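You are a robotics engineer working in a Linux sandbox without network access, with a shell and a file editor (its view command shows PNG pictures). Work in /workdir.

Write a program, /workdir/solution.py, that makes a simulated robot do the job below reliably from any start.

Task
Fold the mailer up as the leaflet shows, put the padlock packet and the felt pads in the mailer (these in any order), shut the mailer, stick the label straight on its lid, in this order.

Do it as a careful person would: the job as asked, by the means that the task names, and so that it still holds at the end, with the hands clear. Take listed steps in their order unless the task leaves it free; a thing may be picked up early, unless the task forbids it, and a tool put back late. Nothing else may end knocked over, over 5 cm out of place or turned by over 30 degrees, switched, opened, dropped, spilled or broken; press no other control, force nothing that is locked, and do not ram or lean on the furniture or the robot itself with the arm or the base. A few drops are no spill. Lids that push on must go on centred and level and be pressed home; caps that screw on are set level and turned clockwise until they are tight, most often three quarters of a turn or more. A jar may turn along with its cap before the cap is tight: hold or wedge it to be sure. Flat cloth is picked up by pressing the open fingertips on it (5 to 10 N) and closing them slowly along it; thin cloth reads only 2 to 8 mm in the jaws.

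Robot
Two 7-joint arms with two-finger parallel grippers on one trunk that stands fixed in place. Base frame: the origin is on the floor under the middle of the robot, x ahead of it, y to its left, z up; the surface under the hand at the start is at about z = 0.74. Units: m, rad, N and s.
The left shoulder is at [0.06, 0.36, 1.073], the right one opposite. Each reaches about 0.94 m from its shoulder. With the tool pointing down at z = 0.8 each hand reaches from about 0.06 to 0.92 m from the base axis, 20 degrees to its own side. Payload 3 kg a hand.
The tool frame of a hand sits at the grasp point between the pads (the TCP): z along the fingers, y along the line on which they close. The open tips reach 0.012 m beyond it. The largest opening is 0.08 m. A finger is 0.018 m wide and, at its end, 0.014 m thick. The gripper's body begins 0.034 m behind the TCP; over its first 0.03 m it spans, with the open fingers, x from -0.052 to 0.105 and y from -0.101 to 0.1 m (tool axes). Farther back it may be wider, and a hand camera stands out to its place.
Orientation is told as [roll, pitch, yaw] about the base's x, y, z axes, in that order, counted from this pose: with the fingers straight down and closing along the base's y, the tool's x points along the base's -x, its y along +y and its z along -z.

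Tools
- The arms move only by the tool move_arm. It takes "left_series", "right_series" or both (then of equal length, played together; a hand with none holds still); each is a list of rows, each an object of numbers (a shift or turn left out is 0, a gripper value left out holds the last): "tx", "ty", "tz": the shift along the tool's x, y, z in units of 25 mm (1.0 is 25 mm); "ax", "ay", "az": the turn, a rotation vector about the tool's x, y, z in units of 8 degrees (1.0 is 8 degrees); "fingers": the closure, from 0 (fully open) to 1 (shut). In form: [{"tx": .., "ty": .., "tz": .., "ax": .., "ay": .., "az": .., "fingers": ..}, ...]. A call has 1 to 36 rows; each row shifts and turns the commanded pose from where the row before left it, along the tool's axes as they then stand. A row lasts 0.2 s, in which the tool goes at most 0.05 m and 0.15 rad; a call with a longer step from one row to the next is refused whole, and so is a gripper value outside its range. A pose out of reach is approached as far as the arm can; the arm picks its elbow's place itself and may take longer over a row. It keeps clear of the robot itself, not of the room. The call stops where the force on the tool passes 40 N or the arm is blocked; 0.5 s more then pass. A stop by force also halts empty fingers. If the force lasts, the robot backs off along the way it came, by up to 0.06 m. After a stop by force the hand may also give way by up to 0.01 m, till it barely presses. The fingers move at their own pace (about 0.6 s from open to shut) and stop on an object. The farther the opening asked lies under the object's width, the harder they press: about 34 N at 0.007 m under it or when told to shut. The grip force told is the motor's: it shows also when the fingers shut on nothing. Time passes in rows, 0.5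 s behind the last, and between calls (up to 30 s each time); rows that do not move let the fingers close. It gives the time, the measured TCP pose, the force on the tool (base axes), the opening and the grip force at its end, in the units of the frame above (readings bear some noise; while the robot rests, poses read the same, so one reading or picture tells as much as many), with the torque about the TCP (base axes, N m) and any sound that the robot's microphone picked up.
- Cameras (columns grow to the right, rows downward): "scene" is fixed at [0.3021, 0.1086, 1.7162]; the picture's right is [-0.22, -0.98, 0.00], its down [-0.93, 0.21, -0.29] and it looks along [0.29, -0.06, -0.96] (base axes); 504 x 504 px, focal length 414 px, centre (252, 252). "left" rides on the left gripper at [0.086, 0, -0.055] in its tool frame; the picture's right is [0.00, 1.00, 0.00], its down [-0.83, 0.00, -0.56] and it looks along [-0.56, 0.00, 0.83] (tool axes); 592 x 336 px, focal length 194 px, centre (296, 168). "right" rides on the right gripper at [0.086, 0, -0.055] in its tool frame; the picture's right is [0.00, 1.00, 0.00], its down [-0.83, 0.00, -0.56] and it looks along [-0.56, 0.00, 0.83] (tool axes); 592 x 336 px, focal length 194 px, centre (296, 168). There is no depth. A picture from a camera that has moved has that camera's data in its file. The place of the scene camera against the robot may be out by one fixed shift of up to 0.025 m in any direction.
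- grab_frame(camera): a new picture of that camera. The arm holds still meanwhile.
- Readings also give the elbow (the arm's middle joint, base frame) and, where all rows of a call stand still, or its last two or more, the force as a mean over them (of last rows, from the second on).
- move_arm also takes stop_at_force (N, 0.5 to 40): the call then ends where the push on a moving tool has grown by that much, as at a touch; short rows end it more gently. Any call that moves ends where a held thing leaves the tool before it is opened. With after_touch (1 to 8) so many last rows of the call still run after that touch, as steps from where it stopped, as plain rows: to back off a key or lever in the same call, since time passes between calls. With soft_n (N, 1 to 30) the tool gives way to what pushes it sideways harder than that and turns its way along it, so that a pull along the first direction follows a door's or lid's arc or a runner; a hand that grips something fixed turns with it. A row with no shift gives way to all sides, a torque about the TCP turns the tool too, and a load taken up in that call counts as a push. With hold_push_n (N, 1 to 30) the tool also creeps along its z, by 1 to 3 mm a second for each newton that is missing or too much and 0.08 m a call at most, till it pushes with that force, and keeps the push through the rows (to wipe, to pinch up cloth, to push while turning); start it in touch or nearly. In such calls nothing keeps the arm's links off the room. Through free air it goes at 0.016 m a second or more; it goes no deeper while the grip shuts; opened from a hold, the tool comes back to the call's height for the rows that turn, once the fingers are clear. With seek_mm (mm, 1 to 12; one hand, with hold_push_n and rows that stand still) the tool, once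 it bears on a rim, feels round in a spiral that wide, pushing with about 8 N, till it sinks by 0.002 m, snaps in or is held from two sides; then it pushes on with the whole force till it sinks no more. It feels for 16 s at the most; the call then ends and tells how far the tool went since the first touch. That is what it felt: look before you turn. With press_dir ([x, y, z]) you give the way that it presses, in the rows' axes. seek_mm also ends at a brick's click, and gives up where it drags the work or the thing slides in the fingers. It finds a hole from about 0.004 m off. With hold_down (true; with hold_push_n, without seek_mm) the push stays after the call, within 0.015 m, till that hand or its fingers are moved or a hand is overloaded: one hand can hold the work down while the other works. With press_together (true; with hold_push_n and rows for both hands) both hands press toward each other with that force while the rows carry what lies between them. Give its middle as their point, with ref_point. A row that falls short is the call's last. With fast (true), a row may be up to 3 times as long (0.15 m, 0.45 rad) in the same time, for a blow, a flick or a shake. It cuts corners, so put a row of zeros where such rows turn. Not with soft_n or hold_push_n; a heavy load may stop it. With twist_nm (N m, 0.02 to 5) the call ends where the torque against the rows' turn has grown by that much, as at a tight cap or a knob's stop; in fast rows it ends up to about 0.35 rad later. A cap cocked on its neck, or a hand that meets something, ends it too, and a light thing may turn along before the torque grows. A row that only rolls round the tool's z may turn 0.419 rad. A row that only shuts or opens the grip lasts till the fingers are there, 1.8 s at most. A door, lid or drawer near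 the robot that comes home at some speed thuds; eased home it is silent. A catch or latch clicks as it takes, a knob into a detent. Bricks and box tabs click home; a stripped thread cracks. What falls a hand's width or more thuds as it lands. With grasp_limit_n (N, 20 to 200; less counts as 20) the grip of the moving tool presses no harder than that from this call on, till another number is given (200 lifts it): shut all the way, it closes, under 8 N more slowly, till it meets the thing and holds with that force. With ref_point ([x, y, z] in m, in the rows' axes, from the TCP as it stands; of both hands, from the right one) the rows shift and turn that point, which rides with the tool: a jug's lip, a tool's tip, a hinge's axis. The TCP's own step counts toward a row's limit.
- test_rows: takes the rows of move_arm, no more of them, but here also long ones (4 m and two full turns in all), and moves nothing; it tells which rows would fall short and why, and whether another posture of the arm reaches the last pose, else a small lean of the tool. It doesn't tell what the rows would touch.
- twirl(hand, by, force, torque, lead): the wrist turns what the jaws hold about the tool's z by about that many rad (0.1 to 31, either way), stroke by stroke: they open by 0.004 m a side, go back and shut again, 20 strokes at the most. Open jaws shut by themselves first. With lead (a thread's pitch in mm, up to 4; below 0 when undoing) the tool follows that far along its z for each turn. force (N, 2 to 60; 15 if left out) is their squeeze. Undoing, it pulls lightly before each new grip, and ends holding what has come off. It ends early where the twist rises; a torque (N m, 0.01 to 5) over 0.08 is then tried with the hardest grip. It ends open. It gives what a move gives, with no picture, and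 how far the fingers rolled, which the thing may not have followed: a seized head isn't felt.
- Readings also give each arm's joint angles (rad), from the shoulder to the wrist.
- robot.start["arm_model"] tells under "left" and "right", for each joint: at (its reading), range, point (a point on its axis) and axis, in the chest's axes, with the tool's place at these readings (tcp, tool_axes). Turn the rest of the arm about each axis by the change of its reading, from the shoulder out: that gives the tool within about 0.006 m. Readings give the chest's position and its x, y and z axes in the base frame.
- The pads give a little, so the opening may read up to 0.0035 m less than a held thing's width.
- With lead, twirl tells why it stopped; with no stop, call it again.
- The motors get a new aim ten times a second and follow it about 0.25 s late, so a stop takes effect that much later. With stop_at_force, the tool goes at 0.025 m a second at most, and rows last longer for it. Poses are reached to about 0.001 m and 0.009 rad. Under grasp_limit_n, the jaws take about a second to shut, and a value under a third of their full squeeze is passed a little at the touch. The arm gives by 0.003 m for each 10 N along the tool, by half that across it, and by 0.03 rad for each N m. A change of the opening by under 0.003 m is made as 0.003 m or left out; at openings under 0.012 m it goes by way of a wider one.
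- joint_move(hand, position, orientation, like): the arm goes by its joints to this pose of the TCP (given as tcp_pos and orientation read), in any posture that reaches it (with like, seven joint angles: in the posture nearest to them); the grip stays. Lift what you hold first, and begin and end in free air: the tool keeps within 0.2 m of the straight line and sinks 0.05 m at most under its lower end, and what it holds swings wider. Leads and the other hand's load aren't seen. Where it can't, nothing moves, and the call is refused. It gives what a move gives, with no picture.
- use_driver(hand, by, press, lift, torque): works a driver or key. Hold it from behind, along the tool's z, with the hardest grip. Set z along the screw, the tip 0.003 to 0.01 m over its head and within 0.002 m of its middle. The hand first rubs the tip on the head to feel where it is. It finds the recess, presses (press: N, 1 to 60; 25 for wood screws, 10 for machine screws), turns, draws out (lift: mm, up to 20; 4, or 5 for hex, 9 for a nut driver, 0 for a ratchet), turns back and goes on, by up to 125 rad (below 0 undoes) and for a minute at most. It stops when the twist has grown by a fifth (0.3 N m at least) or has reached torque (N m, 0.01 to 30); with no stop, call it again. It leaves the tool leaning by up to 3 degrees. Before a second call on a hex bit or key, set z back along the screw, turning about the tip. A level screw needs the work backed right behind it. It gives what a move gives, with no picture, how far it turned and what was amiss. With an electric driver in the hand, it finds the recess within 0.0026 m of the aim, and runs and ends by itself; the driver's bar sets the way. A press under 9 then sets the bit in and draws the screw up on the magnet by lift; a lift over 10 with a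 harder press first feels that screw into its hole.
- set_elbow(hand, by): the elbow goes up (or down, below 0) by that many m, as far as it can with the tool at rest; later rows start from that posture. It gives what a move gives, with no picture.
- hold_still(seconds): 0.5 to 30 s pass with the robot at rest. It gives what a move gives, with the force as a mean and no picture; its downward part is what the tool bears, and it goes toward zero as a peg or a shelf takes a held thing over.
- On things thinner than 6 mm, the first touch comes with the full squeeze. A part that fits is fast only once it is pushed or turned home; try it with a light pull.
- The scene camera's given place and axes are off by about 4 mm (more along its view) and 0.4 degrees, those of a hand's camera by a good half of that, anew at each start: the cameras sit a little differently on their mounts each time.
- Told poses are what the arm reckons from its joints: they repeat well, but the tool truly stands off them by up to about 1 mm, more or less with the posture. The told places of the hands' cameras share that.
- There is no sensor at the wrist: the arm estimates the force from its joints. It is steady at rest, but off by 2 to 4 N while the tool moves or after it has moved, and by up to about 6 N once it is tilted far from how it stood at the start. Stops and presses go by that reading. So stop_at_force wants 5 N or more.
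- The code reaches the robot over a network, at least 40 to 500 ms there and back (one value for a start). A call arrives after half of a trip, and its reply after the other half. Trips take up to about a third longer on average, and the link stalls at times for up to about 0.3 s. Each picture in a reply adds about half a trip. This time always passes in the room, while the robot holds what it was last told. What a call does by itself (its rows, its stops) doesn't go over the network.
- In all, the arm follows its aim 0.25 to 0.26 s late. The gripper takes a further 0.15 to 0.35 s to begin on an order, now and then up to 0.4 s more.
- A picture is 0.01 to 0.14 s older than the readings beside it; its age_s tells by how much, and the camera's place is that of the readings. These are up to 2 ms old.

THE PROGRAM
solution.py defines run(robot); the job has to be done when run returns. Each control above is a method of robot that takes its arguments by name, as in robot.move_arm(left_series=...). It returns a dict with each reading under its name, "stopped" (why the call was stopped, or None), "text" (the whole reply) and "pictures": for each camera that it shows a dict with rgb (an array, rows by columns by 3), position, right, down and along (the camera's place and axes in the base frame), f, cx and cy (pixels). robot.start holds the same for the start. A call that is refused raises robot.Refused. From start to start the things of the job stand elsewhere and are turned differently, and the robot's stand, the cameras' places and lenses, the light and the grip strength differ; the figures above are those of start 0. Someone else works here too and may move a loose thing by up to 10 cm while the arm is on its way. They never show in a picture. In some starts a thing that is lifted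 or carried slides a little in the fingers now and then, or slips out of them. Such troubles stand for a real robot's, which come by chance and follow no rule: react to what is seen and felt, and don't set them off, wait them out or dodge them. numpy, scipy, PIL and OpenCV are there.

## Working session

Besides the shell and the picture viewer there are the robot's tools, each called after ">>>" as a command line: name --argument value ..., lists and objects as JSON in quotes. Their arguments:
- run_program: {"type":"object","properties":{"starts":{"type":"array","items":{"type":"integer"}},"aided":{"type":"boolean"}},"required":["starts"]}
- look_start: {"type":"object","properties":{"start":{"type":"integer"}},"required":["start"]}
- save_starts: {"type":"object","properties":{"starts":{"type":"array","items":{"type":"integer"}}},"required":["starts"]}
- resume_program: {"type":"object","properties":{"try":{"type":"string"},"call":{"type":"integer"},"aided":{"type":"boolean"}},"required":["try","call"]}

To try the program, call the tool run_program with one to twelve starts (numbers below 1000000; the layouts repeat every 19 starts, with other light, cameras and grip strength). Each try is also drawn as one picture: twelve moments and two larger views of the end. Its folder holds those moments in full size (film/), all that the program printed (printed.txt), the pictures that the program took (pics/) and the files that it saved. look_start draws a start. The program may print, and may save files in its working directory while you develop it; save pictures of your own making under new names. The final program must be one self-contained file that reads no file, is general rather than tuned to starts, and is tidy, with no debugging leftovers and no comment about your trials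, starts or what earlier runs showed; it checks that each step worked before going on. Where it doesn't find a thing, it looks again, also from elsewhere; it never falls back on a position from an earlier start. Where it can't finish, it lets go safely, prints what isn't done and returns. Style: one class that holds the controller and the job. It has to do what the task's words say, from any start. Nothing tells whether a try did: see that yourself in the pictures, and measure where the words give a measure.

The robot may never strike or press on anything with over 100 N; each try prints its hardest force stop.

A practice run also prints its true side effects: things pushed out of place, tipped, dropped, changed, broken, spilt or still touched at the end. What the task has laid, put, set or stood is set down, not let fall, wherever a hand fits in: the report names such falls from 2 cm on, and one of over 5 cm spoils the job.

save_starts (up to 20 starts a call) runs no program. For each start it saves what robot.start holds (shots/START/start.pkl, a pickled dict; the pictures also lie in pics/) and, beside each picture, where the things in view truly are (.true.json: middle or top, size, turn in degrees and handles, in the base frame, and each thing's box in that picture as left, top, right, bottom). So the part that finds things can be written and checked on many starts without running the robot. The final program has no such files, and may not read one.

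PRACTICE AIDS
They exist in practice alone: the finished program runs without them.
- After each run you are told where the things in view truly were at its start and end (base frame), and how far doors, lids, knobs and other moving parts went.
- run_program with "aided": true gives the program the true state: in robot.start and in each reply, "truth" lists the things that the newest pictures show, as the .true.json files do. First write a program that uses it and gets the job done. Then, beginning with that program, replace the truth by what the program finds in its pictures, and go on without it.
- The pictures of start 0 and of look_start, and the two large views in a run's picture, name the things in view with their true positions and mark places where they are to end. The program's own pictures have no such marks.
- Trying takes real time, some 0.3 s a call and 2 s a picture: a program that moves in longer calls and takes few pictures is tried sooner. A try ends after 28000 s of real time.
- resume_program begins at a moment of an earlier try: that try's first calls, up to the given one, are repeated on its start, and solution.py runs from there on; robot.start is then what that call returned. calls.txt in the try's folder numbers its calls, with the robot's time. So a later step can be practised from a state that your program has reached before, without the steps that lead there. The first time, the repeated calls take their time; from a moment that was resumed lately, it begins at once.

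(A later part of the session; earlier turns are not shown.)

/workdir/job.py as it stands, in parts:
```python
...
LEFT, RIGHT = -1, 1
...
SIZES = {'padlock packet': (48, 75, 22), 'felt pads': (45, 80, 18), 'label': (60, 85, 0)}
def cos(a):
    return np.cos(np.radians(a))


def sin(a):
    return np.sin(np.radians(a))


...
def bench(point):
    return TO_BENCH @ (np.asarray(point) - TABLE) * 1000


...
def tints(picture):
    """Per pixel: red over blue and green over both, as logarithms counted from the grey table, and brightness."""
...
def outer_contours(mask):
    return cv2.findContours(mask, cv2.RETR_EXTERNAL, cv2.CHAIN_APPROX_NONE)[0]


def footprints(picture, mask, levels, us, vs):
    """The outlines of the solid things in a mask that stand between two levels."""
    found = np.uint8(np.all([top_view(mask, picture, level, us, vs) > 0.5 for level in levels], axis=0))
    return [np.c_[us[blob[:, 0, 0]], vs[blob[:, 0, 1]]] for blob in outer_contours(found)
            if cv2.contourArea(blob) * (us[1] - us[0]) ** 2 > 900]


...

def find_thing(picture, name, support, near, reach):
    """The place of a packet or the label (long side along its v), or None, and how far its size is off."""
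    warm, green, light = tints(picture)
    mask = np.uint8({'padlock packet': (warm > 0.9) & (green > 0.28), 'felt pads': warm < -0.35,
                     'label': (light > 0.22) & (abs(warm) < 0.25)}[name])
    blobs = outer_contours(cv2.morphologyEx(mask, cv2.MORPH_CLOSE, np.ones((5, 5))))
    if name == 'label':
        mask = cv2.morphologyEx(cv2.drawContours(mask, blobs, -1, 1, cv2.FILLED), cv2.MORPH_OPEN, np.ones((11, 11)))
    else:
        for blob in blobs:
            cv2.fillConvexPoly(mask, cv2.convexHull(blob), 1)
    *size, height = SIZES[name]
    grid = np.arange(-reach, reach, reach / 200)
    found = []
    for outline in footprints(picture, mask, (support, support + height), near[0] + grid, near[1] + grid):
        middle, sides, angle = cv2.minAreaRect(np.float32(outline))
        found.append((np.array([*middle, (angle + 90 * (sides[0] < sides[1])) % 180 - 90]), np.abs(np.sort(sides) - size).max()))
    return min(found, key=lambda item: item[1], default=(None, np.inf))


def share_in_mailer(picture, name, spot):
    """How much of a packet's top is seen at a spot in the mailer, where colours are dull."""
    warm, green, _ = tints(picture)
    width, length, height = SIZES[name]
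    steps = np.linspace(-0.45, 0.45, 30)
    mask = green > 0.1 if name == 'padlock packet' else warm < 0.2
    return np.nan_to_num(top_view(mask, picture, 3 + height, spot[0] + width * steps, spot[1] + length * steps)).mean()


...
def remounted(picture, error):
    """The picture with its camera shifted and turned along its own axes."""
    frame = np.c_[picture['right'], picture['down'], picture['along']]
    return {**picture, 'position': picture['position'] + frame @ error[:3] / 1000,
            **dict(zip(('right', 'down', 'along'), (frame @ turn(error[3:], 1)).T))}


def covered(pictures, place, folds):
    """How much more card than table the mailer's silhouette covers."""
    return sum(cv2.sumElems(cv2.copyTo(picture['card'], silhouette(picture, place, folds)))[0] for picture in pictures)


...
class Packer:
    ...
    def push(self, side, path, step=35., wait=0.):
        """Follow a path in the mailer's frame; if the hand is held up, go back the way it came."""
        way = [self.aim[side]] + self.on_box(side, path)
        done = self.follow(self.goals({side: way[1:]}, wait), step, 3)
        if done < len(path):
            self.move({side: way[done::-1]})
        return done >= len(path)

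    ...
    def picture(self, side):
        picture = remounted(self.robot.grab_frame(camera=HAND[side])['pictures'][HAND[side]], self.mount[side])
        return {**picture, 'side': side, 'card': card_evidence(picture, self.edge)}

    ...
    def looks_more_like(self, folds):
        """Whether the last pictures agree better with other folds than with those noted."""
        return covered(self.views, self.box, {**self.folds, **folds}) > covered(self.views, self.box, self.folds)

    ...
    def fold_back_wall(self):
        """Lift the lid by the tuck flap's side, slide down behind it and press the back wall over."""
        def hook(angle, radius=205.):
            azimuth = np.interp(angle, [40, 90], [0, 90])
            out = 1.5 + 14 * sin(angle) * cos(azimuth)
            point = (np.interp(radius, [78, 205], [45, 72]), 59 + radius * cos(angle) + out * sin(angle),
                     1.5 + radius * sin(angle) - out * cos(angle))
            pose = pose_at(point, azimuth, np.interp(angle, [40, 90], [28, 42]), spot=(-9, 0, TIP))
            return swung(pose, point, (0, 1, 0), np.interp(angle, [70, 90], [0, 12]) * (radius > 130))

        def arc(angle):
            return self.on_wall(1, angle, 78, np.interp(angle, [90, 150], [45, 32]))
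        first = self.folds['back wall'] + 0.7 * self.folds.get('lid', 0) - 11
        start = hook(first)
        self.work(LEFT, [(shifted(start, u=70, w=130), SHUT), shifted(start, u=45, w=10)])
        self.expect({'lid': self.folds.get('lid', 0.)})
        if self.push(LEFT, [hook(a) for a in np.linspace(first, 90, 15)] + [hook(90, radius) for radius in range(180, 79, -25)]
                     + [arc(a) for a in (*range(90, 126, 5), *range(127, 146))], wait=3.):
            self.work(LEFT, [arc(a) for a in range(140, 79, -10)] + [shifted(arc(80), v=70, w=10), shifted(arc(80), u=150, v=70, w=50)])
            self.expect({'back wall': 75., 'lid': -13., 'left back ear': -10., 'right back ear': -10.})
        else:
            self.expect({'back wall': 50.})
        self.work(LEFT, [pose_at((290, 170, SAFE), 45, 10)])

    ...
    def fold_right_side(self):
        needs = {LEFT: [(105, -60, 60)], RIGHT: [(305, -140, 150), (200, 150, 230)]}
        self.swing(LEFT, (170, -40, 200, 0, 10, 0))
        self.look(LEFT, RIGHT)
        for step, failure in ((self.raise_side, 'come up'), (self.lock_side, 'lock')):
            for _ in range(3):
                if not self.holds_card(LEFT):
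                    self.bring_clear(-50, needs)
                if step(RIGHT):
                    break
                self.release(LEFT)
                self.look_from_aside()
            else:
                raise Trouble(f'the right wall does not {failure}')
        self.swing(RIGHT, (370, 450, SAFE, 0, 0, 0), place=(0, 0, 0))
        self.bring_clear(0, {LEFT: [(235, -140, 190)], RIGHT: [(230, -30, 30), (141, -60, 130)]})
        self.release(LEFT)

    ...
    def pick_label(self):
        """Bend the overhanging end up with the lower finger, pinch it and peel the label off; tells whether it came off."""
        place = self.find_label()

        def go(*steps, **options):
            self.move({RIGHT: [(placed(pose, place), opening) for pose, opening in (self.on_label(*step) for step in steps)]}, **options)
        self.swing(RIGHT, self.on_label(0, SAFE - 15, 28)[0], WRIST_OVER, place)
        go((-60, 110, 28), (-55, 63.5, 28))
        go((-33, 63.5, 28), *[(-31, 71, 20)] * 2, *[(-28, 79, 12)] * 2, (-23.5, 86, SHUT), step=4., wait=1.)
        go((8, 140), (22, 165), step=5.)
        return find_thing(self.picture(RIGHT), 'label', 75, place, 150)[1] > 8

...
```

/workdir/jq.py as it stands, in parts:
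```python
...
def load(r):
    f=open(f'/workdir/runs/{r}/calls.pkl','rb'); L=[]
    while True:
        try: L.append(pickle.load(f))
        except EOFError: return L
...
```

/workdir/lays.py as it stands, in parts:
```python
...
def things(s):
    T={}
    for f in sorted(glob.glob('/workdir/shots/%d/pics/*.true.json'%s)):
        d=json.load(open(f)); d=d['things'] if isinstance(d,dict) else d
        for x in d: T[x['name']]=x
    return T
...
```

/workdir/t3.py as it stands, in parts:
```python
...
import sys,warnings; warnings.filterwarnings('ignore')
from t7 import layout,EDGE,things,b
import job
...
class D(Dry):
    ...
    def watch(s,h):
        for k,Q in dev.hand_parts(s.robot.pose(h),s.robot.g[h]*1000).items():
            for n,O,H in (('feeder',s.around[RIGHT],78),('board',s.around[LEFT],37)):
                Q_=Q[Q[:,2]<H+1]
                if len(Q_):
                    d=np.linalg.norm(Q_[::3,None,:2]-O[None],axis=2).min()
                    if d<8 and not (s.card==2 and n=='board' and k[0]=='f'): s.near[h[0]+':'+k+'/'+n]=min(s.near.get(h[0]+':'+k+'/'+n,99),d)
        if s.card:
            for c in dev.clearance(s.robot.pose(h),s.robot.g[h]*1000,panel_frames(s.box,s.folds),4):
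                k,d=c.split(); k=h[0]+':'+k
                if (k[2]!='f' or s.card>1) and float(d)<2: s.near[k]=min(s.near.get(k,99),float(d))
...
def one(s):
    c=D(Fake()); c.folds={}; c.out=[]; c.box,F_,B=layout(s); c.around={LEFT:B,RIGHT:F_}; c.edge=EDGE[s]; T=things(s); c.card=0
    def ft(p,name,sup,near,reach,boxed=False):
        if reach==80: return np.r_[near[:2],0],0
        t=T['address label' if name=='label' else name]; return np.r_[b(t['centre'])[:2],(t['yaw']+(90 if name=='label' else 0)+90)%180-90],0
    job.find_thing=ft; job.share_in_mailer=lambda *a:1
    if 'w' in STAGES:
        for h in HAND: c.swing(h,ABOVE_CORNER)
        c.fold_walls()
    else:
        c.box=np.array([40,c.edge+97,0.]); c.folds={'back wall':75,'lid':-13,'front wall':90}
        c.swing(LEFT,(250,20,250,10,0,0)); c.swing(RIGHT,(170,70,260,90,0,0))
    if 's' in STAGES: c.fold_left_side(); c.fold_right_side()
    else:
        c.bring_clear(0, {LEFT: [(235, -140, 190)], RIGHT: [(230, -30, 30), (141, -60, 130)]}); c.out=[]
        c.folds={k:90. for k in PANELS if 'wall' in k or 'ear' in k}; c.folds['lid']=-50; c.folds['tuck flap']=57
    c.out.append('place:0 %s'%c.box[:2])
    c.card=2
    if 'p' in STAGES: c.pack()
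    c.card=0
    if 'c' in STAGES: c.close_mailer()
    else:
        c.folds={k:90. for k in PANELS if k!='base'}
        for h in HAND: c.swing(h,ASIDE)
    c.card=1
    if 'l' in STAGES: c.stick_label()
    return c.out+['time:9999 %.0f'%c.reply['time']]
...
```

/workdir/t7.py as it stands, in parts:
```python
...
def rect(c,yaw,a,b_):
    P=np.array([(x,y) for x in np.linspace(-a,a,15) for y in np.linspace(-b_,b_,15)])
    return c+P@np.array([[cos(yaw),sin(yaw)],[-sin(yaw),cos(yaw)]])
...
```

```bash
cd /workdir && grep -h "more like" runs/048_*/log.txt | sed -E "s/.*\{'([a-z ]+)'.*\} (True|False) /\1 /" | sort | awk '{k=$1" "$2" "$3; a[k]=a[k]" "$4} END{for(k in a) print k,a[k]}'; python3 - <<'E'
s=open('job.py').read()
def cut(a,b,new):
    global s
    i=s.index(a); j=s.index(b,i); s=s[:i]+new+s[j:]
def rep(a,b):
    global s
    assert s.count(a)==1,(a,s.count(a)); s=s.replace(a,b)
cut("def find_thing(","def share_in_mailer",'''def find_thing(picture, name, support, near, reach):
    """The place of a packet or the label (long side along its v), or None, and how far its shape is off."""
    warm, green, light = tints(picture)
    colour = {'padlock packet': np.minimum(warm - 0.6, green), 'felt pads': -warm - 0.08, 'label': light * (abs(warm) < 0.25)}[name]
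    *size, height = SIZES[name]
    grid = np.arange(-reach, reach, reach / 200)
    found = []
    for level in (0.16, 0.22, 0.29, 0.37, 0.47, 0.6):
        mask = np.uint8(colour > level)
        blobs = outer_contours(cv2.morphologyEx(mask, cv2.MORPH_CLOSE, np.ones((5, 5))))
        if name == 'label':
            mask = cv2.morphologyEx(cv2.drawContours(mask, blobs, -1, 1, cv2.FILLED), cv2.MORPH_OPEN, np.ones((11, 11)))
        else:
            for blob in blobs:
                cv2.fillConvexPoly(mask, cv2.convexHull(blob), 1)
        for outline in footprints(picture, mask, (support, support + height), near[0] + grid, near[1] + grid):
            middle, sides, angle = cv2.minAreaRect(np.float32(outline))
            hollow = 1 - cv2.contourArea(np.float32(outline)) / np.prod(sides)
            found.append((np.array([*middle, (angle + 90 * (sides[0] < sides[1])) % 180 - 90]),
                          np.abs(np.sort(sides) - size).max() + 30 * hollow))
    return min(found, key=lambda item: item[1], default=(None, np.inf))


''')
rep("> covered(self.views, self.box, self.folds)","> covered(self.views, self.box, self.folds) + 100")
rep("agree better with","agree clearly better with")
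rep("RIGHT: [(305, -140, 150), (200, 150, 230)]}","RIGHT: [(305, -140, 150), (200, 150, 230), (390, -25, 40)]}")
rep("return find_thing(self.picture(RIGHT), 'label', 75, place, 150)[1] > 8","return find_thing(self.picture(RIGHT), 'label', 75, place, 70)[1] > 8")
rep("        def hook(angle, radius=205.):","        def hook(angle, radius=205., u=72.):")
rep("point = (np.interp(radius, [78, 205], [45, 72]), 59 + radius * cos(angle) + out * sin(angle),\n                     1.5 + radius * sin(angle) - out * cos(angle))",
    "point = (u, 59 + radius * cos(angle) + out * sin(angle), 1.5 + radius * sin(angle) - out * cos(angle))")
rep("""        if self.push(LEFT, [hook(a) for a in np.linspace(first, 90, 15)] + [hook(90, radius) for radius in range(180, 79, -25)]
""","""        # The fingers cross the flap's crease at a slant, so that they do not catch on it.
        down = [(185, 74), (181, 63), (177, 52), (173, 41), (168, 30), (150, 45), (125, 45), (100, 45), (80, 45)]
        if self.push(LEFT, [hook(a) for a in np.linspace(first, 90, 15)] + [hook(90, *spot) for spot in down]
""")
open('job.py','w').write(s)
t=open('t3.py').read()
t=t.replace("(('feeder',s.around[RIGHT],78),","(('feeder',s.around[RIGHT],78),('label',s.label,80),").replace("not (s.card==2 and n=='board' and k[0]=='f')","not (s.card==2 and n=='board' and k[0]=='f') and not (s.card==1 and n!='board' and k[0]=='f')")
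t=t.replace("T=things(s); c.card=0","T=things(s); c.card=0; l=T['address label']; c.label=rect(b(l['centre'])[:2],l['yaw']+90,30,42.5)").replace("import layout,","import rect,layout,").replace("if d<8 and","if d<12 and")
open('t3.py','w').write(t)
E
cat > t17.py <<'E'
from dev import *
import glob,time
for f in sorted(glob.glob('runs/048_*/p*_L108[45].pkl')+glob.glob('runs/048_*/p*_L918.pkl')+glob.glob('runs/048_*/p*left_L82.pkl')+glob.glob('runs/048_*/p*right_L82.pkl')):
    p=pickle.load(open(f,'rb')); T=p['truth']; side=RIGHT if 'right' in f else LEFT; p=remounted(p,p['mount'][side]); o=f[9:-4]
    for nm,key in (('label','address label'),) if side==RIGHT else (('padlock packet',)*2,('felt pads',)*2):
        c=bench(T[key]['centre'])
        if side==LEFT and (c[0]>p['box'][0]-100 or abs(c[2]-24)>3 or p['hands'][LEFT][0][0]>p['box'][0]-100): continue
        pl,off=find_thing(p,nm,75 if side==RIGHT else 14,c[:2]+20,150)
        o+=' | none' if pl is None else ' | %s %.0f off %.0f'%((pl[:2]-c[:2]).round().astype(int),(pl[2]-T[key]['yaw']-90*(side==RIGHT)+90)%180-90,off)
    if '|' in o: print(o,end='  ;  ')
E
export OMP_NUM_THREADS=1 OPENBLAS_NUM_THREADS=1; python3 t17.py
```

```text
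left lid wing  -1041 -1300 -1527 -1631 -1724
right lid wing  -1153 -1165 -1582 -1582 -1670
left front ear  -65 -79 -86 -96 31 34
left back ear  -350 -415 -424 -432 -530 -541
right outer wall  -3665 -3964 -4137 -4341 -4400
right back ear  -259 -290 -339 -347 -373
left outer wall  -3578 -3838 -4291 -4338 -5074
right front ear  -79 -79 -83 -84 -98
start12/p28_left_L918 | [ 2 -1] 1 off 7 | [ 1 -3] -0 off 5  ;  start12/p29_left_L82 | [ 2 -4] 1 off 4 | [ 1 -5] 0 off 2  ;  start12/p34_left_L918 | [ 1 -3] -0 off 5  ;  start12/p35_left_L82 | [ 1 -5] 0 off 3  ;  start12/p50_right_L1084 | [-2  0] -0 off 8  ;  start12/p51_right_L1084 | [-2  0] 0 off 7  ;  start12/p52_right_L1084 | [-2  1] 0 off 7  ;  start12/p53_right_L1084 | [ 0 -1] 0 off 9  ;  start14/p27_left_L918 | [-1  2] -0 off 7 | [ 0 -2] 0 off 4  ;  start14/p28_left_L82 | [-1  1] 0 off 4 | [ 0 -1] 0 off 2  ;  start14/p33_left_L918 | [ 0 -2] 0 off 5  ;  start14/p34_left_L82 | [ 0 -1] -0 off 3  ;  start14/p49_right_L1084 | [1 0] 0 off 2  ;  start14/p50_right_L82 | [-118   89] 35 off 43  ;  start15/p27_left_L918 | [ 2 -1] 1 off 5 | [2 0] 0 off 6  ;  start15/p28_left_L82 | [ 1 -1] 1 off 4 | [ 1 -2] 0 off 2  ;  start15/p33_left_L918 | [2 0] -0 off 6  ;  start15/p34_left_L82 | [ 1 -1] 0 off 3  ;  start15/p49_right_L1084 | [ 1 -1] 1 off 4  ;  start15/p50_right_L82 | [ -8 146] -4 off 28  ;  start8/p27_left_L918 | [-1  0] -3 off 10 | [ 0 -1] 1 off 4  ;  start8/p28_left_L82 | [ 1 -2] 0 off 4 | [ 0 -2] 1 off 2  ;  start8/p33_left_L918 | [ 0 -1] 0 off 4  ;  start8/p34_left_L82 | [ 0 -2] 1 off 3  ;  start8/p49_right_L1084 | [-26  53] 81 off 37  ;  start8/p50_right_L1084 | [ 5 39] 81 off 35  ;  start8/p51_right_L1084 | [ 5 30] -1 off 14  ;  start8/p52_right_L1084 | [ 4 29] -1 off 12  ;  start9/p27_left_L918 | [2 1] -0 off 3 | [1 1] -0 off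 5  ;  start9/p28_left_L82 | [1 0] -0 off 4 | [-1 -1] -0 off 3  ;  start9/p33_left_L918 | [1 1] 1 off 6  ;  start9/p34_left_L82 | [0 0] -0 off 5  ;  start9/p49_right_L1084 | [ 0 -1] 0 off 3  ;  start9/p50_right_L82 | none  ;  
```

```bash
cd /workdir && export OMP_NUM_THREADS=1 OPENBLAS_NUM_THREADS=1; ST=wspcl timeout 570 python3 t3.py 2>&1 | sed -E 's/ ?[0-9]+\{[lr]:q2\}//g' | grep "{" | cut -c1-420
```

```text
place:0 19 0{[ 20. 458.]} 1{[  0. 450.]} 2{[ 40. 460.]} 3{[ 90. 430.]} 4{[  0. 450.]} 5{[  0. 450.]} 6{[  0. 450.]} 7{[ 40. 450.]} 8{[ 80. 420.]} 9{[130. 450.]} 10{[  0. 450.]} 11{[ 20. 460.]} 12{[ 20. 450.]} 13
label_on_lid:11 1 9{r:q4}
slide_to_edg:575 1 9{l:f+/board 5 l:f-/board 8}
slide_to_edg:576 1 9{l:f+/board 4 l:f-/board 7}
crease_walls:596 1 15{l:q4}
crease_walls:598 1 15{l:q4}
fold_back_wa:688 19 0{arms 5 block/l7} 1{arms 5 block/l7} 2{arms 5 block/l7} 3{arms 5 block/l7} 4{arms 5 block/l7} 5{arms 5 block/l7} 6{arms 5 block/l7} 7{arms 5 block/l7} 8{arms 5 block/l7} 9{arms 5 block/l7} 10{arms 5 
fold_back_wa:690 2 2{l:q2 SHORT 80 jump} 11{l:q2 SHORT 80 jump}
fold_back_wa:694 2 2{l:q2 SHORT 387} 11{l:q2 SHORT 387}
fold_ears:822 2 8{l:f+/board 12} 9{l:f+/board 9}
raise_side_w:845 9 9{l:f+/board 10}
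roll_inner_w:871 19 0{arms 3 l7/body} 1{arms 3 l7/body} 2{arms 3 l7/body} 3{arms 3 l7/body} 4{arms 3 l7/body} 5{arms 3 l7/body} 6{arms 3 l7/body} 7{arms 3 l7/body} 8{arms 3 l7/body} 9{arms 3 l7/body} 10{arms 3 l7/body} 1
lay_label:1111 1 9{r:q4}
time:9999 19 0{640} 1{633} 2{635} 3{634} 4{636} 5{630} 6{638} 7{641} 8{631} 9{630} 10{636} 11{629} 12{631} 13{641} 14{633} 15{637} 16{635} 17{638} 18{636}
```

```bash
cd /workdir && wc -l job.py && sed -n 1,420p job.py
```

```text
1177 job.py
"""Fold a roll-end mailer, pack it, shut it and label it.

Lengths are in mm and angles in degrees, in the bench frame: u to the robot's right, v away from it,
w up from the table. A place is (u, v, yaw). A hand's pose is (u, v, w, azimuth, pitch, roll): the
azimuth is where its camera sits, a positive pitch leans the hand toward the camera.
Moves are written for the right hand; side -1 mirrors them for the left.
"""
import re

import cv2
import numpy as np
from scipy.ndimage import map_coordinates
from scipy.optimize import least_squares, minimize
from scipy.spatial.transform import Rotation

LEFT, RIGHT = -1, 1
HAND = {LEFT: 'left', RIGHT: 'right'}
TO_BENCH = np.array([[0., -1, 0], [1, 0, 0], [0, 0, 1]])
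TABLE = np.array([0, 0, 0.74])
TIP = 12.4
SAFE = 280.
LID, LABEL = 66., 20.
OPEN, SHUT = 80., 0.
ELBOW_UP = (0., 0., 0.3, 2.4, 0.1, 0.9, 0.2)
ELBOW_IN = (-0.5, -0.8, 1.1, 2.7, 0.85, 1., -0.1)
ELBOW_OUT = (-1.3, 0.9, 1.85, 2.6, -1., 1.2, 1.3)
WRIST_OVER = (-1.3, 1., 1.1, 2.5, -2.3, 0.4, 1.5)
SIZES = {'padlock packet': (48, 75, 22), 'felt pads': (45, 80, 18), 'label': (60, 85, 0)}


def cos(a):
    return np.cos(np.radians(a))


def sin(a):
    return np.sin(np.radians(a))


def turn(axis, angle):
    return cv2.Rodrigues(np.radians(angle) * np.asarray(axis, float))[0]


def axes(pose):
    """The tool's axes, as columns."""
    return Rotation.from_euler('ZYX', pose[3:6], degrees=True).as_matrix() * [1, -1, -1]


def pose_at(point, azimuth, pitch=0., roll=0., spot=(0, 0, 0)):
    """The pose that brings a spot of the tool to a point."""
    pose = np.array([*point, azimuth, pitch, roll], float)
    pose[:3] -= axes(pose) @ spot
    return pose


def shifted(pose, u=0., v=0., w=0.):
    return pose + np.array([u, v, w, 0, 0, 0])


def swung(pose, point, axis, angle):
    """A pose turned about an axis through a point."""
    spin = turn(axis, angle)
    angles = Rotation.from_matrix(spin @ axes(pose) * [1, -1, -1]).as_euler('ZYX', degrees=True)
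    angles[0] += 360 * np.round((pose[3] - angles[0]) / 360)
    return np.r_[point + spin @ (pose[:3] - point), angles]


def placed(pose, place, side=RIGHT):
    """A pose given in a place's frame (mirrored for the left side), in the bench frame."""
    u, v, w, azimuth, pitch, roll = pose
    if side == LEFT:
        u, azimuth, roll = -u, -180 - azimuth, -roll
    c, s = cos(place[2]), sin(place[2])
    return np.array([place[0] + c * u - s * v, place[1] + s * u + c * v, w, azimuth + place[2], pitch, roll])


def blank_panels():
    """name: (parent, point on the crease, crease axis, outline) of the flat blank."""
    def both(half):
        return half + [(-u, v) for u, v in half[::-1]]

    panels = {
        'base': (None, (0, 59), (-1, 0), both([(98.3, -59), (98.3, 59)])),
        'front wall': ('base', (0, -59), (-1, 0), both([(95, -121.7), (95, -59)])),
        'back wall': ('base', (0, 59), (1, 0), both([(95, 59), (95, 121.9)])),
        'lid': ('back wall', (0, 121.9), (1, 0), both([(87.2, 121.9), (87.2, 236.6)])),
        'tuck flap': ('lid', (0, 236.6), (1, 0),
                      both([(82.5, 236.6), (82.5, 271.5), (79.5, 282.5), (71.5, 290.5), (60.5, 293.5)])),
    }
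    ear = [(95, 62.5), (145, 63), (149, 66.5), (149, 104), (124, 118.5), (95, 120)]
    wing = [(87.2, 124), (103, 129), (117, 139), (131, 156), (141, 175), (141, 212), (87.2, 230)]
    for side, name in HAND.items():
        for part, parent, outline in (
                ('front ear', 'front wall', [(u, -v) for u, v in ear]),
                ('back ear', 'back wall', ear),
                ('lid wing', 'lid', wing),
                ('outer wall', 'base', [(98.3, -60.5), (161.2, -60.5), (161.2, 60.5), (98.3, 60.5)]),
                ('wall top', name + ' outer wall', [(161.2, -56.5), (168.1, -56.5), (168.1, 56.5), (161.2, 56.5)]),
                ('inner wall', name + ' wall top', [(168.1, -56.5), (229, -53), (229, 53), (168.1, 56.5)])):
            panels[f'{name} {part}'] = (parent, (side * outline[0][0], 0), (0, -side),
                                        [(side * u, v) for u, v in outline])
    return panels


PANELS = blank_panels()
SLABS = {name: np.array([(*corner, w) for corner in panel[3] for w in (0, 3)]) for name, panel in PANELS.items()}
RIMS = {name: np.array([(*point, w) for a, b in zip(panel[3], np.roll(panel[3], 1, axis=0)) for w in (0, 3)
                        for point in np.linspace(a, b, int(np.linalg.norm(a - b) / 5) + 1, endpoint=False)])
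        for name, panel in PANELS.items()}
HOLD = pose_at((64, -59, 53), 0, 20)
ABOVE_CORNER = pose_at((210, 80, 230), 45, -15)
ASIDE = pose_at((230, 20, 240), 0)


def panel_frames(place, folds):
    """name: (rotation, shift) that carry the flat blank's points to the bench frame."""
    frames, table = {}, (turn((0, 0, 1), place[2]), np.array([place[0], place[1], 0.]))
    for name, (parent, point, axis, _) in PANELS.items():
        outer, shift = frames.get(parent, table)
        fold, point = turn((*axis, 0), folds.get(name, 0.)), np.array([*point, 1.5])
        frames[name] = outer @ fold, shift + outer @ (point - fold @ point)
    return frames


def relative_pose(pose, place):
    c, s = cos(place[2]), sin(place[2])
    u, v = pose[:2] - place[:2]
    return np.array([c * u + s * v, c * v - s * u, pose[2], pose[3] - place[2], *pose[4:]])


# ---- pictures

def bench(point):
    return TO_BENCH @ (np.asarray(point) - TABLE) * 1000


def project(picture, points):
    """Column and row of bench points."""
    local = (points - bench(picture['position'])) @ TO_BENCH @ np.c_[picture['right'], picture['down'], picture['along']]
    return picture['f'] * local[..., :2] / np.maximum(local[..., 2:], 10) + (picture['cx'] - 0.5, picture['cy'] - 0.5)


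def on_level(picture, height):
    """The (u, v) that each pixel sees at a height."""
    rows, columns = np.indices(picture['rgb'].shape[:2]) + 0.5
    rays = np.dstack([(columns - picture['cx']) / picture['f'], (rows - picture['cy']) / picture['f'], np.ones(rows.shape)])
    rays = rays @ np.array([picture['right'], picture['down'], picture['along']]) @ TO_BENCH.T
    eye = bench(picture['position'])
    return eye[:2] + rays[..., :2] * (height - eye[2]) / np.minimum(rays[..., 2:], -1e-3)


def tints(picture):
    """Per pixel: red over blue and green over both, as logarithms counted from the grey table, and brightness."""
    red, green, blue = np.log(np.moveaxis(picture['rgb'], 2, 0).astype(np.float32) + 4)
    warm = cv2.GaussianBlur(red - blue, (0, 0), 0.7)
    counts, levels = np.histogram(warm, np.arange(-0.3, 0.43, 0.02))
    grey = abs(warm - levels[np.convolve(counts, (1, 2, 3, 2, 1), 'same').argmax()]) < 0.06
    layers = warm, cv2.GaussianBlur(green - (red + blue) / 2, (0, 0), 0.7), green
    return [layer - np.median(layer[grey]) for layer in layers]


def top_view(layer, picture, height, us, vs):
    """A layer of a picture on a level grid, rows along v; nan where the picture does not reach."""
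    grid = project(picture, np.dstack(np.broadcast_arrays(us, vs[:, None], height))).astype(np.float32)
    return cv2.remap(layer.astype(np.float32), grid, None, cv2.INTER_LINEAR, borderValue=np.nan)


def outer_contours(mask):
    return cv2.findContours(mask, cv2.RETR_EXTERNAL, cv2.CHAIN_APPROX_NONE)[0]


def footprints(picture, mask, levels, us, vs):
    """The outlines of the solid things in a mask that stand between two levels."""
    found = np.uint8(np.all([top_view(mask, picture, level, us, vs) > 0.5 for level in levels], axis=0))
    return [np.c_[us[blob[:, 0, 0]], vs[blob[:, 0, 1]]] for blob in outer_contours(found)
            if cv2.contourArea(blob) * (us[1] - us[0]) ** 2 > 900]


def dark_thing(picture, side, height, edge):
    """Points that outline the order board (left) or the label feeder (right)."""
    warm, _, light = tints(picture)
    solid = np.uint8(((light < -0.55) & (warm < 0.2)) | (warm < -0.4) | (warm > 1.2))
    solid = cv2.morphologyEx(cv2.morphologyEx(solid, cv2.MORPH_OPEN, np.ones((3, 3))), cv2.MORPH_CLOSE, np.ones((7, 7)))
    return np.concatenate(footprints(picture, solid, (0, height), side * np.arange(100, 560, 3.), np.arange(edge + 30, 850, 3.))
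                          + [np.zeros((0, 2))])


def find_thing(picture, name, support, near, reach):
    """The place of a packet or the label (long side along its v), or None, and how far its shape is off."""
    warm, green, light = tints(picture)
    colour = {'padlock packet': np.minimum(warm - 0.6, green), 'felt pads': -warm - 0.08, 'label': light * (abs(warm) < 0.25)}[name]
    *size, height = SIZES[name]
    grid = np.arange(-reach, reach, reach / 200)
    found = []
    for level in (0.16, 0.22, 0.29, 0.37, 0.47, 0.6):
        mask = np.uint8(colour > level)
        blobs = outer_contours(cv2.morphologyEx(mask, cv2.MORPH_CLOSE, np.ones((5, 5))))
        if name == 'label':
            mask = cv2.morphologyEx(cv2.drawContours(mask, blobs, -1, 1, cv2.FILLED), cv2.MORPH_OPEN, np.ones((11, 11)))
        else:
            for blob in blobs:
                cv2.fillConvexPoly(mask, cv2.convexHull(blob), 1)
        for outline in footprints(picture, mask, (support, support + height), near[0] + grid, near[1] + grid):
            middle, sides, angle = cv2.minAreaRect(np.float32(outline))
            hollow = 1 - cv2.contourArea(np.float32(outline)) / np.prod(sides)
            found.append((np.array([*middle, (angle + 90 * (sides[0] < sides[1])) % 180 - 90]),
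                          np.abs(np.sort(sides) - size).max() + 30 * hollow))
    return min(found, key=lambda item: item[1], default=(None, np.inf))


def share_in_mailer(picture, name, spot):
    """How much of a packet's top is seen at a spot in the mailer, where colours are dull."""
    warm, green, _ = tints(picture)
    width, length, height = SIZES[name]
    steps = np.linspace(-0.45, 0.45, 30)
    mask = green > 0.1 if name == 'padlock packet' else warm < 0.2
    return np.nan_to_num(top_view(mask, picture, 3 + height, spot[0] + width * steps, spot[1] + length * steps)).mean()


def table_edge(pictures):
    """The v where the grey top begins."""
    levels = np.arange(150, 451, 2.)
    votes = np.zeros(len(levels))
    for picture in pictures:
        warm, _, light = tints(picture)
        top = top_view((abs(warm) < 0.17) & (light > -0.8), picture, 0, np.arange(-450, 451, 4.), levels)
        for k in range(1, 5):
            votes[k:-k] += np.nansum(top[2 * k:] - top[:-2 * k], axis=1)
    return levels[votes.argmax()]


def card_evidence(picture, edge):
    """Per pixel: 1 for brown card, -1 for grey table, 0 for anything else and beyond the table."""
    warm, green, light = tints(picture)
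    evidence = np.clip((warm - 0.23) / 0.15, -1, 1)
    evidence[(warm > 0.85) | (warm < -0.15) | (abs(green) > 0.13) | ((light < -0.7) & (evidence < 0))] = 0
    evidence[on_level(picture, 0)[..., 1] < edge + 6] = 0
    return evidence


def silhouette(picture, place, folds):
    mask = np.zeros(picture['rgb'].shape[:2], np.uint8)
    for name, (rotation, shift) in panel_frames(place, folds).items():
        corners = project(picture, SLABS[name] @ rotation.T + shift)
        cv2.fillConvexPoly(mask, cv2.convexHull(np.int32(corners * 16)), 1, shift=4)
    return mask


def remounted(picture, error):
    """The picture with its camera shifted and turned along its own axes."""
    frame = np.c_[picture['right'], picture['down'], picture['along']]
    return {**picture, 'position': picture['position'] + frame @ error[:3] / 1000,
            **dict(zip(('right', 'down', 'along'), (frame @ turn(error[3:], 1)).T))}


def covered(pictures, place, folds):
    """How much more card than table the mailer's silhouette covers."""
    return sum(cv2.sumElems(cv2.copyTo(picture['card'], silhouette(picture, place, folds)))[0] for picture in pictures)


def cover_card(pictures, place, folds, free=(), reach=0.):
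    """The place and folds whose silhouette covers the card seen best, and the share of it that is card."""
    def misfit(guess):
        return -covered(pictures, guess[:3], {**folds, **dict(zip(free, guess[3:]))})

    best = np.r_[place, [folds[name] for name in free]].astype(float)
    if reach:
        steps = np.arange(-reach, reach + 1, 50.)
        best = min((best + np.r_[u, v, yaw, np.zeros(len(free))] for u in steps for v in steps for yaw in (-24, 0, 24)), key=misfit)
    for size in (16., 6.):
        simplex = best + np.r_[[np.zeros(len(best))], size * np.diag([1, 1, 0.4] + [0.7] * len(free))]
        best = minimize(misfit, best, method='Nelder-Mead', options={'initial_simplex': simplex, 'xatol': 0.1 * size, 'fatol': 1e9}).x
    place, folds = best[:3], {**folds, **dict(zip(free, best[3:]))}
    inside = np.concatenate([picture['card'][silhouette(picture, place, folds) > 0] for picture in pictures])
    return place, folds, (inside > 0).sum() / max((inside != 0).sum(), 2000)


def trace_card(pictures, place, folds, free=(), trim=False):
    """Draw the mailer's outline onto the edges seen: its place, its folds and, if asked, each camera's mount error."""
    def unpack(guess):
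        errors = guess[3 + len(free):].reshape(-1, 6) * (2.5, 2.5, 5, 0.25, 0.25, 0.25)
        return (place + guess[:3] * (20, 20, 5), {**folds, **{name: folds[name] + 10 * x for name, x in zip(free, guess[3:])}},
                dict(zip(HAND, errors)))

    def outlines(guess):
        *shape, errors = unpack(guess)
        rims = np.concatenate([RIMS[name] @ rotation.T + shift for name, (rotation, shift) in panel_frames(*shape).items()])
        views = [remounted(picture, errors[picture['side']]) if trim else picture for picture in pictures]
        return [(view, project(view, rims).T[::-1]) for view in views]

    def misfit(guess):
        return np.concatenate([guess / 2] + [map_coordinates(seen, pixels[:, used], order=1, mode='nearest')
                                             for (_, pixels), (seen, used) in zip(outlines(guess), marks)])

    guess = np.zeros(3 + len(free) + 12 * trim)
    for blur in (5., 3., 2., 1.2):
        marks, near = [], np.ones((int(4 * blur) + 1,) * 2)
        for view, pixels in outlines(guess):
            card = view['card']
            border = ((cv2.erode(silhouette(view, *unpack(guess)[:2]), None) == 0) & (cv2.blur(abs(card), near.shape) > 0.6)
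                      & (cv2.dilate(card, near) > 0.9) & (cv2.erode(card, near) < -0.9))
            marks.append((cv2.GaussianBlur(card, (0, 0), blur), map_coordinates(border, pixels, order=0)))
        guess = least_squares(misfit, guess, loss='cauchy', f_scale=0.4, max_nfev=12).x
    return unpack(guess)


class Trouble(Exception):
    """A step did not work."""


class Packer:
    TO_FRONT = [pose_at((170, -20, 110), 15, -5), pose_at((120, -85, 70), 50, -12)]

    def __init__(self, robot):
        self.robot = robot
        self.reply = robot.start
        self.aim = {side: np.array([0, 0, 0, -90., 0, 0]) for side in HAND}
        for side in HAND:
            self.aim[side] = self.measured(side)
        self.told = dict(self.aim)
        self.posture = dict.fromkeys(HAND)
        self.box = None
        self.folds = {}
        self.loose = set()
        self.edge = 0.
        self.share = 0.
        self.clicked = False
        self.views = []
        self.around = {}
        self.mount = {side: np.zeros(6) for side in HAND}

    # ---- motion

    def measured(self, side):
        name = HAND[side]
        tool = TO_BENCH @ Rotation.from_euler('xyz', self.reply[name + '_orientation']).as_matrix() * [-1, 1, -1]
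        angles = Rotation.from_matrix(tool * [1, -1, -1]).as_euler('ZYX', degrees=True)
        angles[0] += 360 * np.round((self.aim[side][3] - angles[0]) / 360)
        return np.r_[TO_BENCH @ (self.reply[name + '_tcp_pos'] - TABLE) * 1000, angles]

    def force(self, side):
        return TO_BENCH @ self.reply[HAND[side] + '_ft_force']

    def gap(self, side):
        return self.reply[HAND[side] + '_finger_gap'] * 1000

    def play(self, goals, step, options):
        """Send the rows to a list of goals {side: (pose, opening)}; tells how many goals were reached."""
        stations, now = [], dict(self.told)
        for index, goal in enumerate(goals):
            changes = {side: pose - now[side] for side, (pose, _) in goal.items()}
            count = int(np.ceil(max(max(np.linalg.norm(change[:3]) / step, np.linalg.norm(change[3:]) / 7.5, 1)
                                    for change in changes.values())))
            stations += [(index, {side: (now[side] + changes[side] * k / count, goal[side][1]) for side in goal})
                         for k in range(1, count + 1)]
            now = {side: pose for side, (pose, _) in goal.items()}
        for first in range(0, len(stations), 36):
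            series = {HAND[side] + '_series': [] for side in now}
            for _, station in stations[first:first + 36]:
                for side, (pose, opening) in station.items():
                    tool = axes(self.told[side])
                    shift = tool.T @ (pose - self.told[side])[:3] / 25
                    spin = Rotation.from_matrix(tool.T @ axes(pose)).as_rotvec(degrees=True) / 8
                    row = dict(zip(('tx', 'ty', 'tz', 'ax', 'ay', 'az'), map(float, (*shift, *spin))))
                    if opening is not None:
                        row['fingers'] = float(1 - opening / OPEN)
                    series[HAND[side] + '_series'].append(row)
                    self.told[side] = pose
            self.reply = self.robot.move_arm(**series, **options)
            self.clicked |= 'click' in self.reply['text']
            short = re.search(r'out of reach.*?row (\d+)', self.reply['text'])
            if short or self.reply['stopped']:
                for side in HAND if 'limit' in str(self.reply['stopped']) else now:
                    self.told[side] = self.measured(side)
                row = short or re.search(r'row (\d+)', self.reply['stopped'])
                index = stations[min(first + (int(row[1]) if row else 36), len(stations)) - 1][0]
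                return index + bool(short)
        return len(goals)

    def goals(self, paths, wait):
        """Paths {side: [pose or (pose, opening), ...]} as a list of goals; the hands' aims become their ends."""
        goals = [{} for _ in range(max(map(len, paths.values())) + round(wait / 0.2))]
        for side, path in paths.items():
            opening = None
            for index, goal in enumerate(goals):
                item = path[min(index, len(path) - 1)]
                goal[side] = self.aim[side], opening = item if isinstance(item, tuple) else (item, opening)
        return goals

    def follow(self, goals, step, tries):
        """Play goals, going on after a jolt with the other hand back at its aim; tells how many were reached."""
        done = 0
        for _ in range(tries):
            strayed = {side: (self.aim[side], None) for side in HAND
                       if side not in goals[0] and not np.allclose(self.told[side], self.aim[side])}
            if strayed:
                self.play([strayed], 5., {})
            done += self.play(goals[done:], step, {})
            if done == len(goals):
                break
        return done

    def move(self, paths, step=35., wait=0.):
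        goals = self.goals(paths, wait)
        if self.follow(goals, step, 5) < len(goals):
            raise Trouble('the arm is held up')

    def push(self, side, path, step=35., wait=0.):
        """Follow a path in the mailer's frame; if the hand is held up, go back the way it came."""
        way = [self.aim[side]] + self.on_box(side, path)
        done = self.follow(self.goals({side: way[1:]}, wait), step, 3)
        if done < len(path):
            self.move({side: way[done::-1]})
        return done >= len(path)

    def on_box(self, side, path):
        """A path written for the right hand in the mailer's frame, as that side's path in the bench frame."""
        return [(placed(item[0], self.box, side), item[1]) if isinstance(item, tuple) else placed(item, self.box, side)
                for item in path]

    def work(self, side, path, **options):
```

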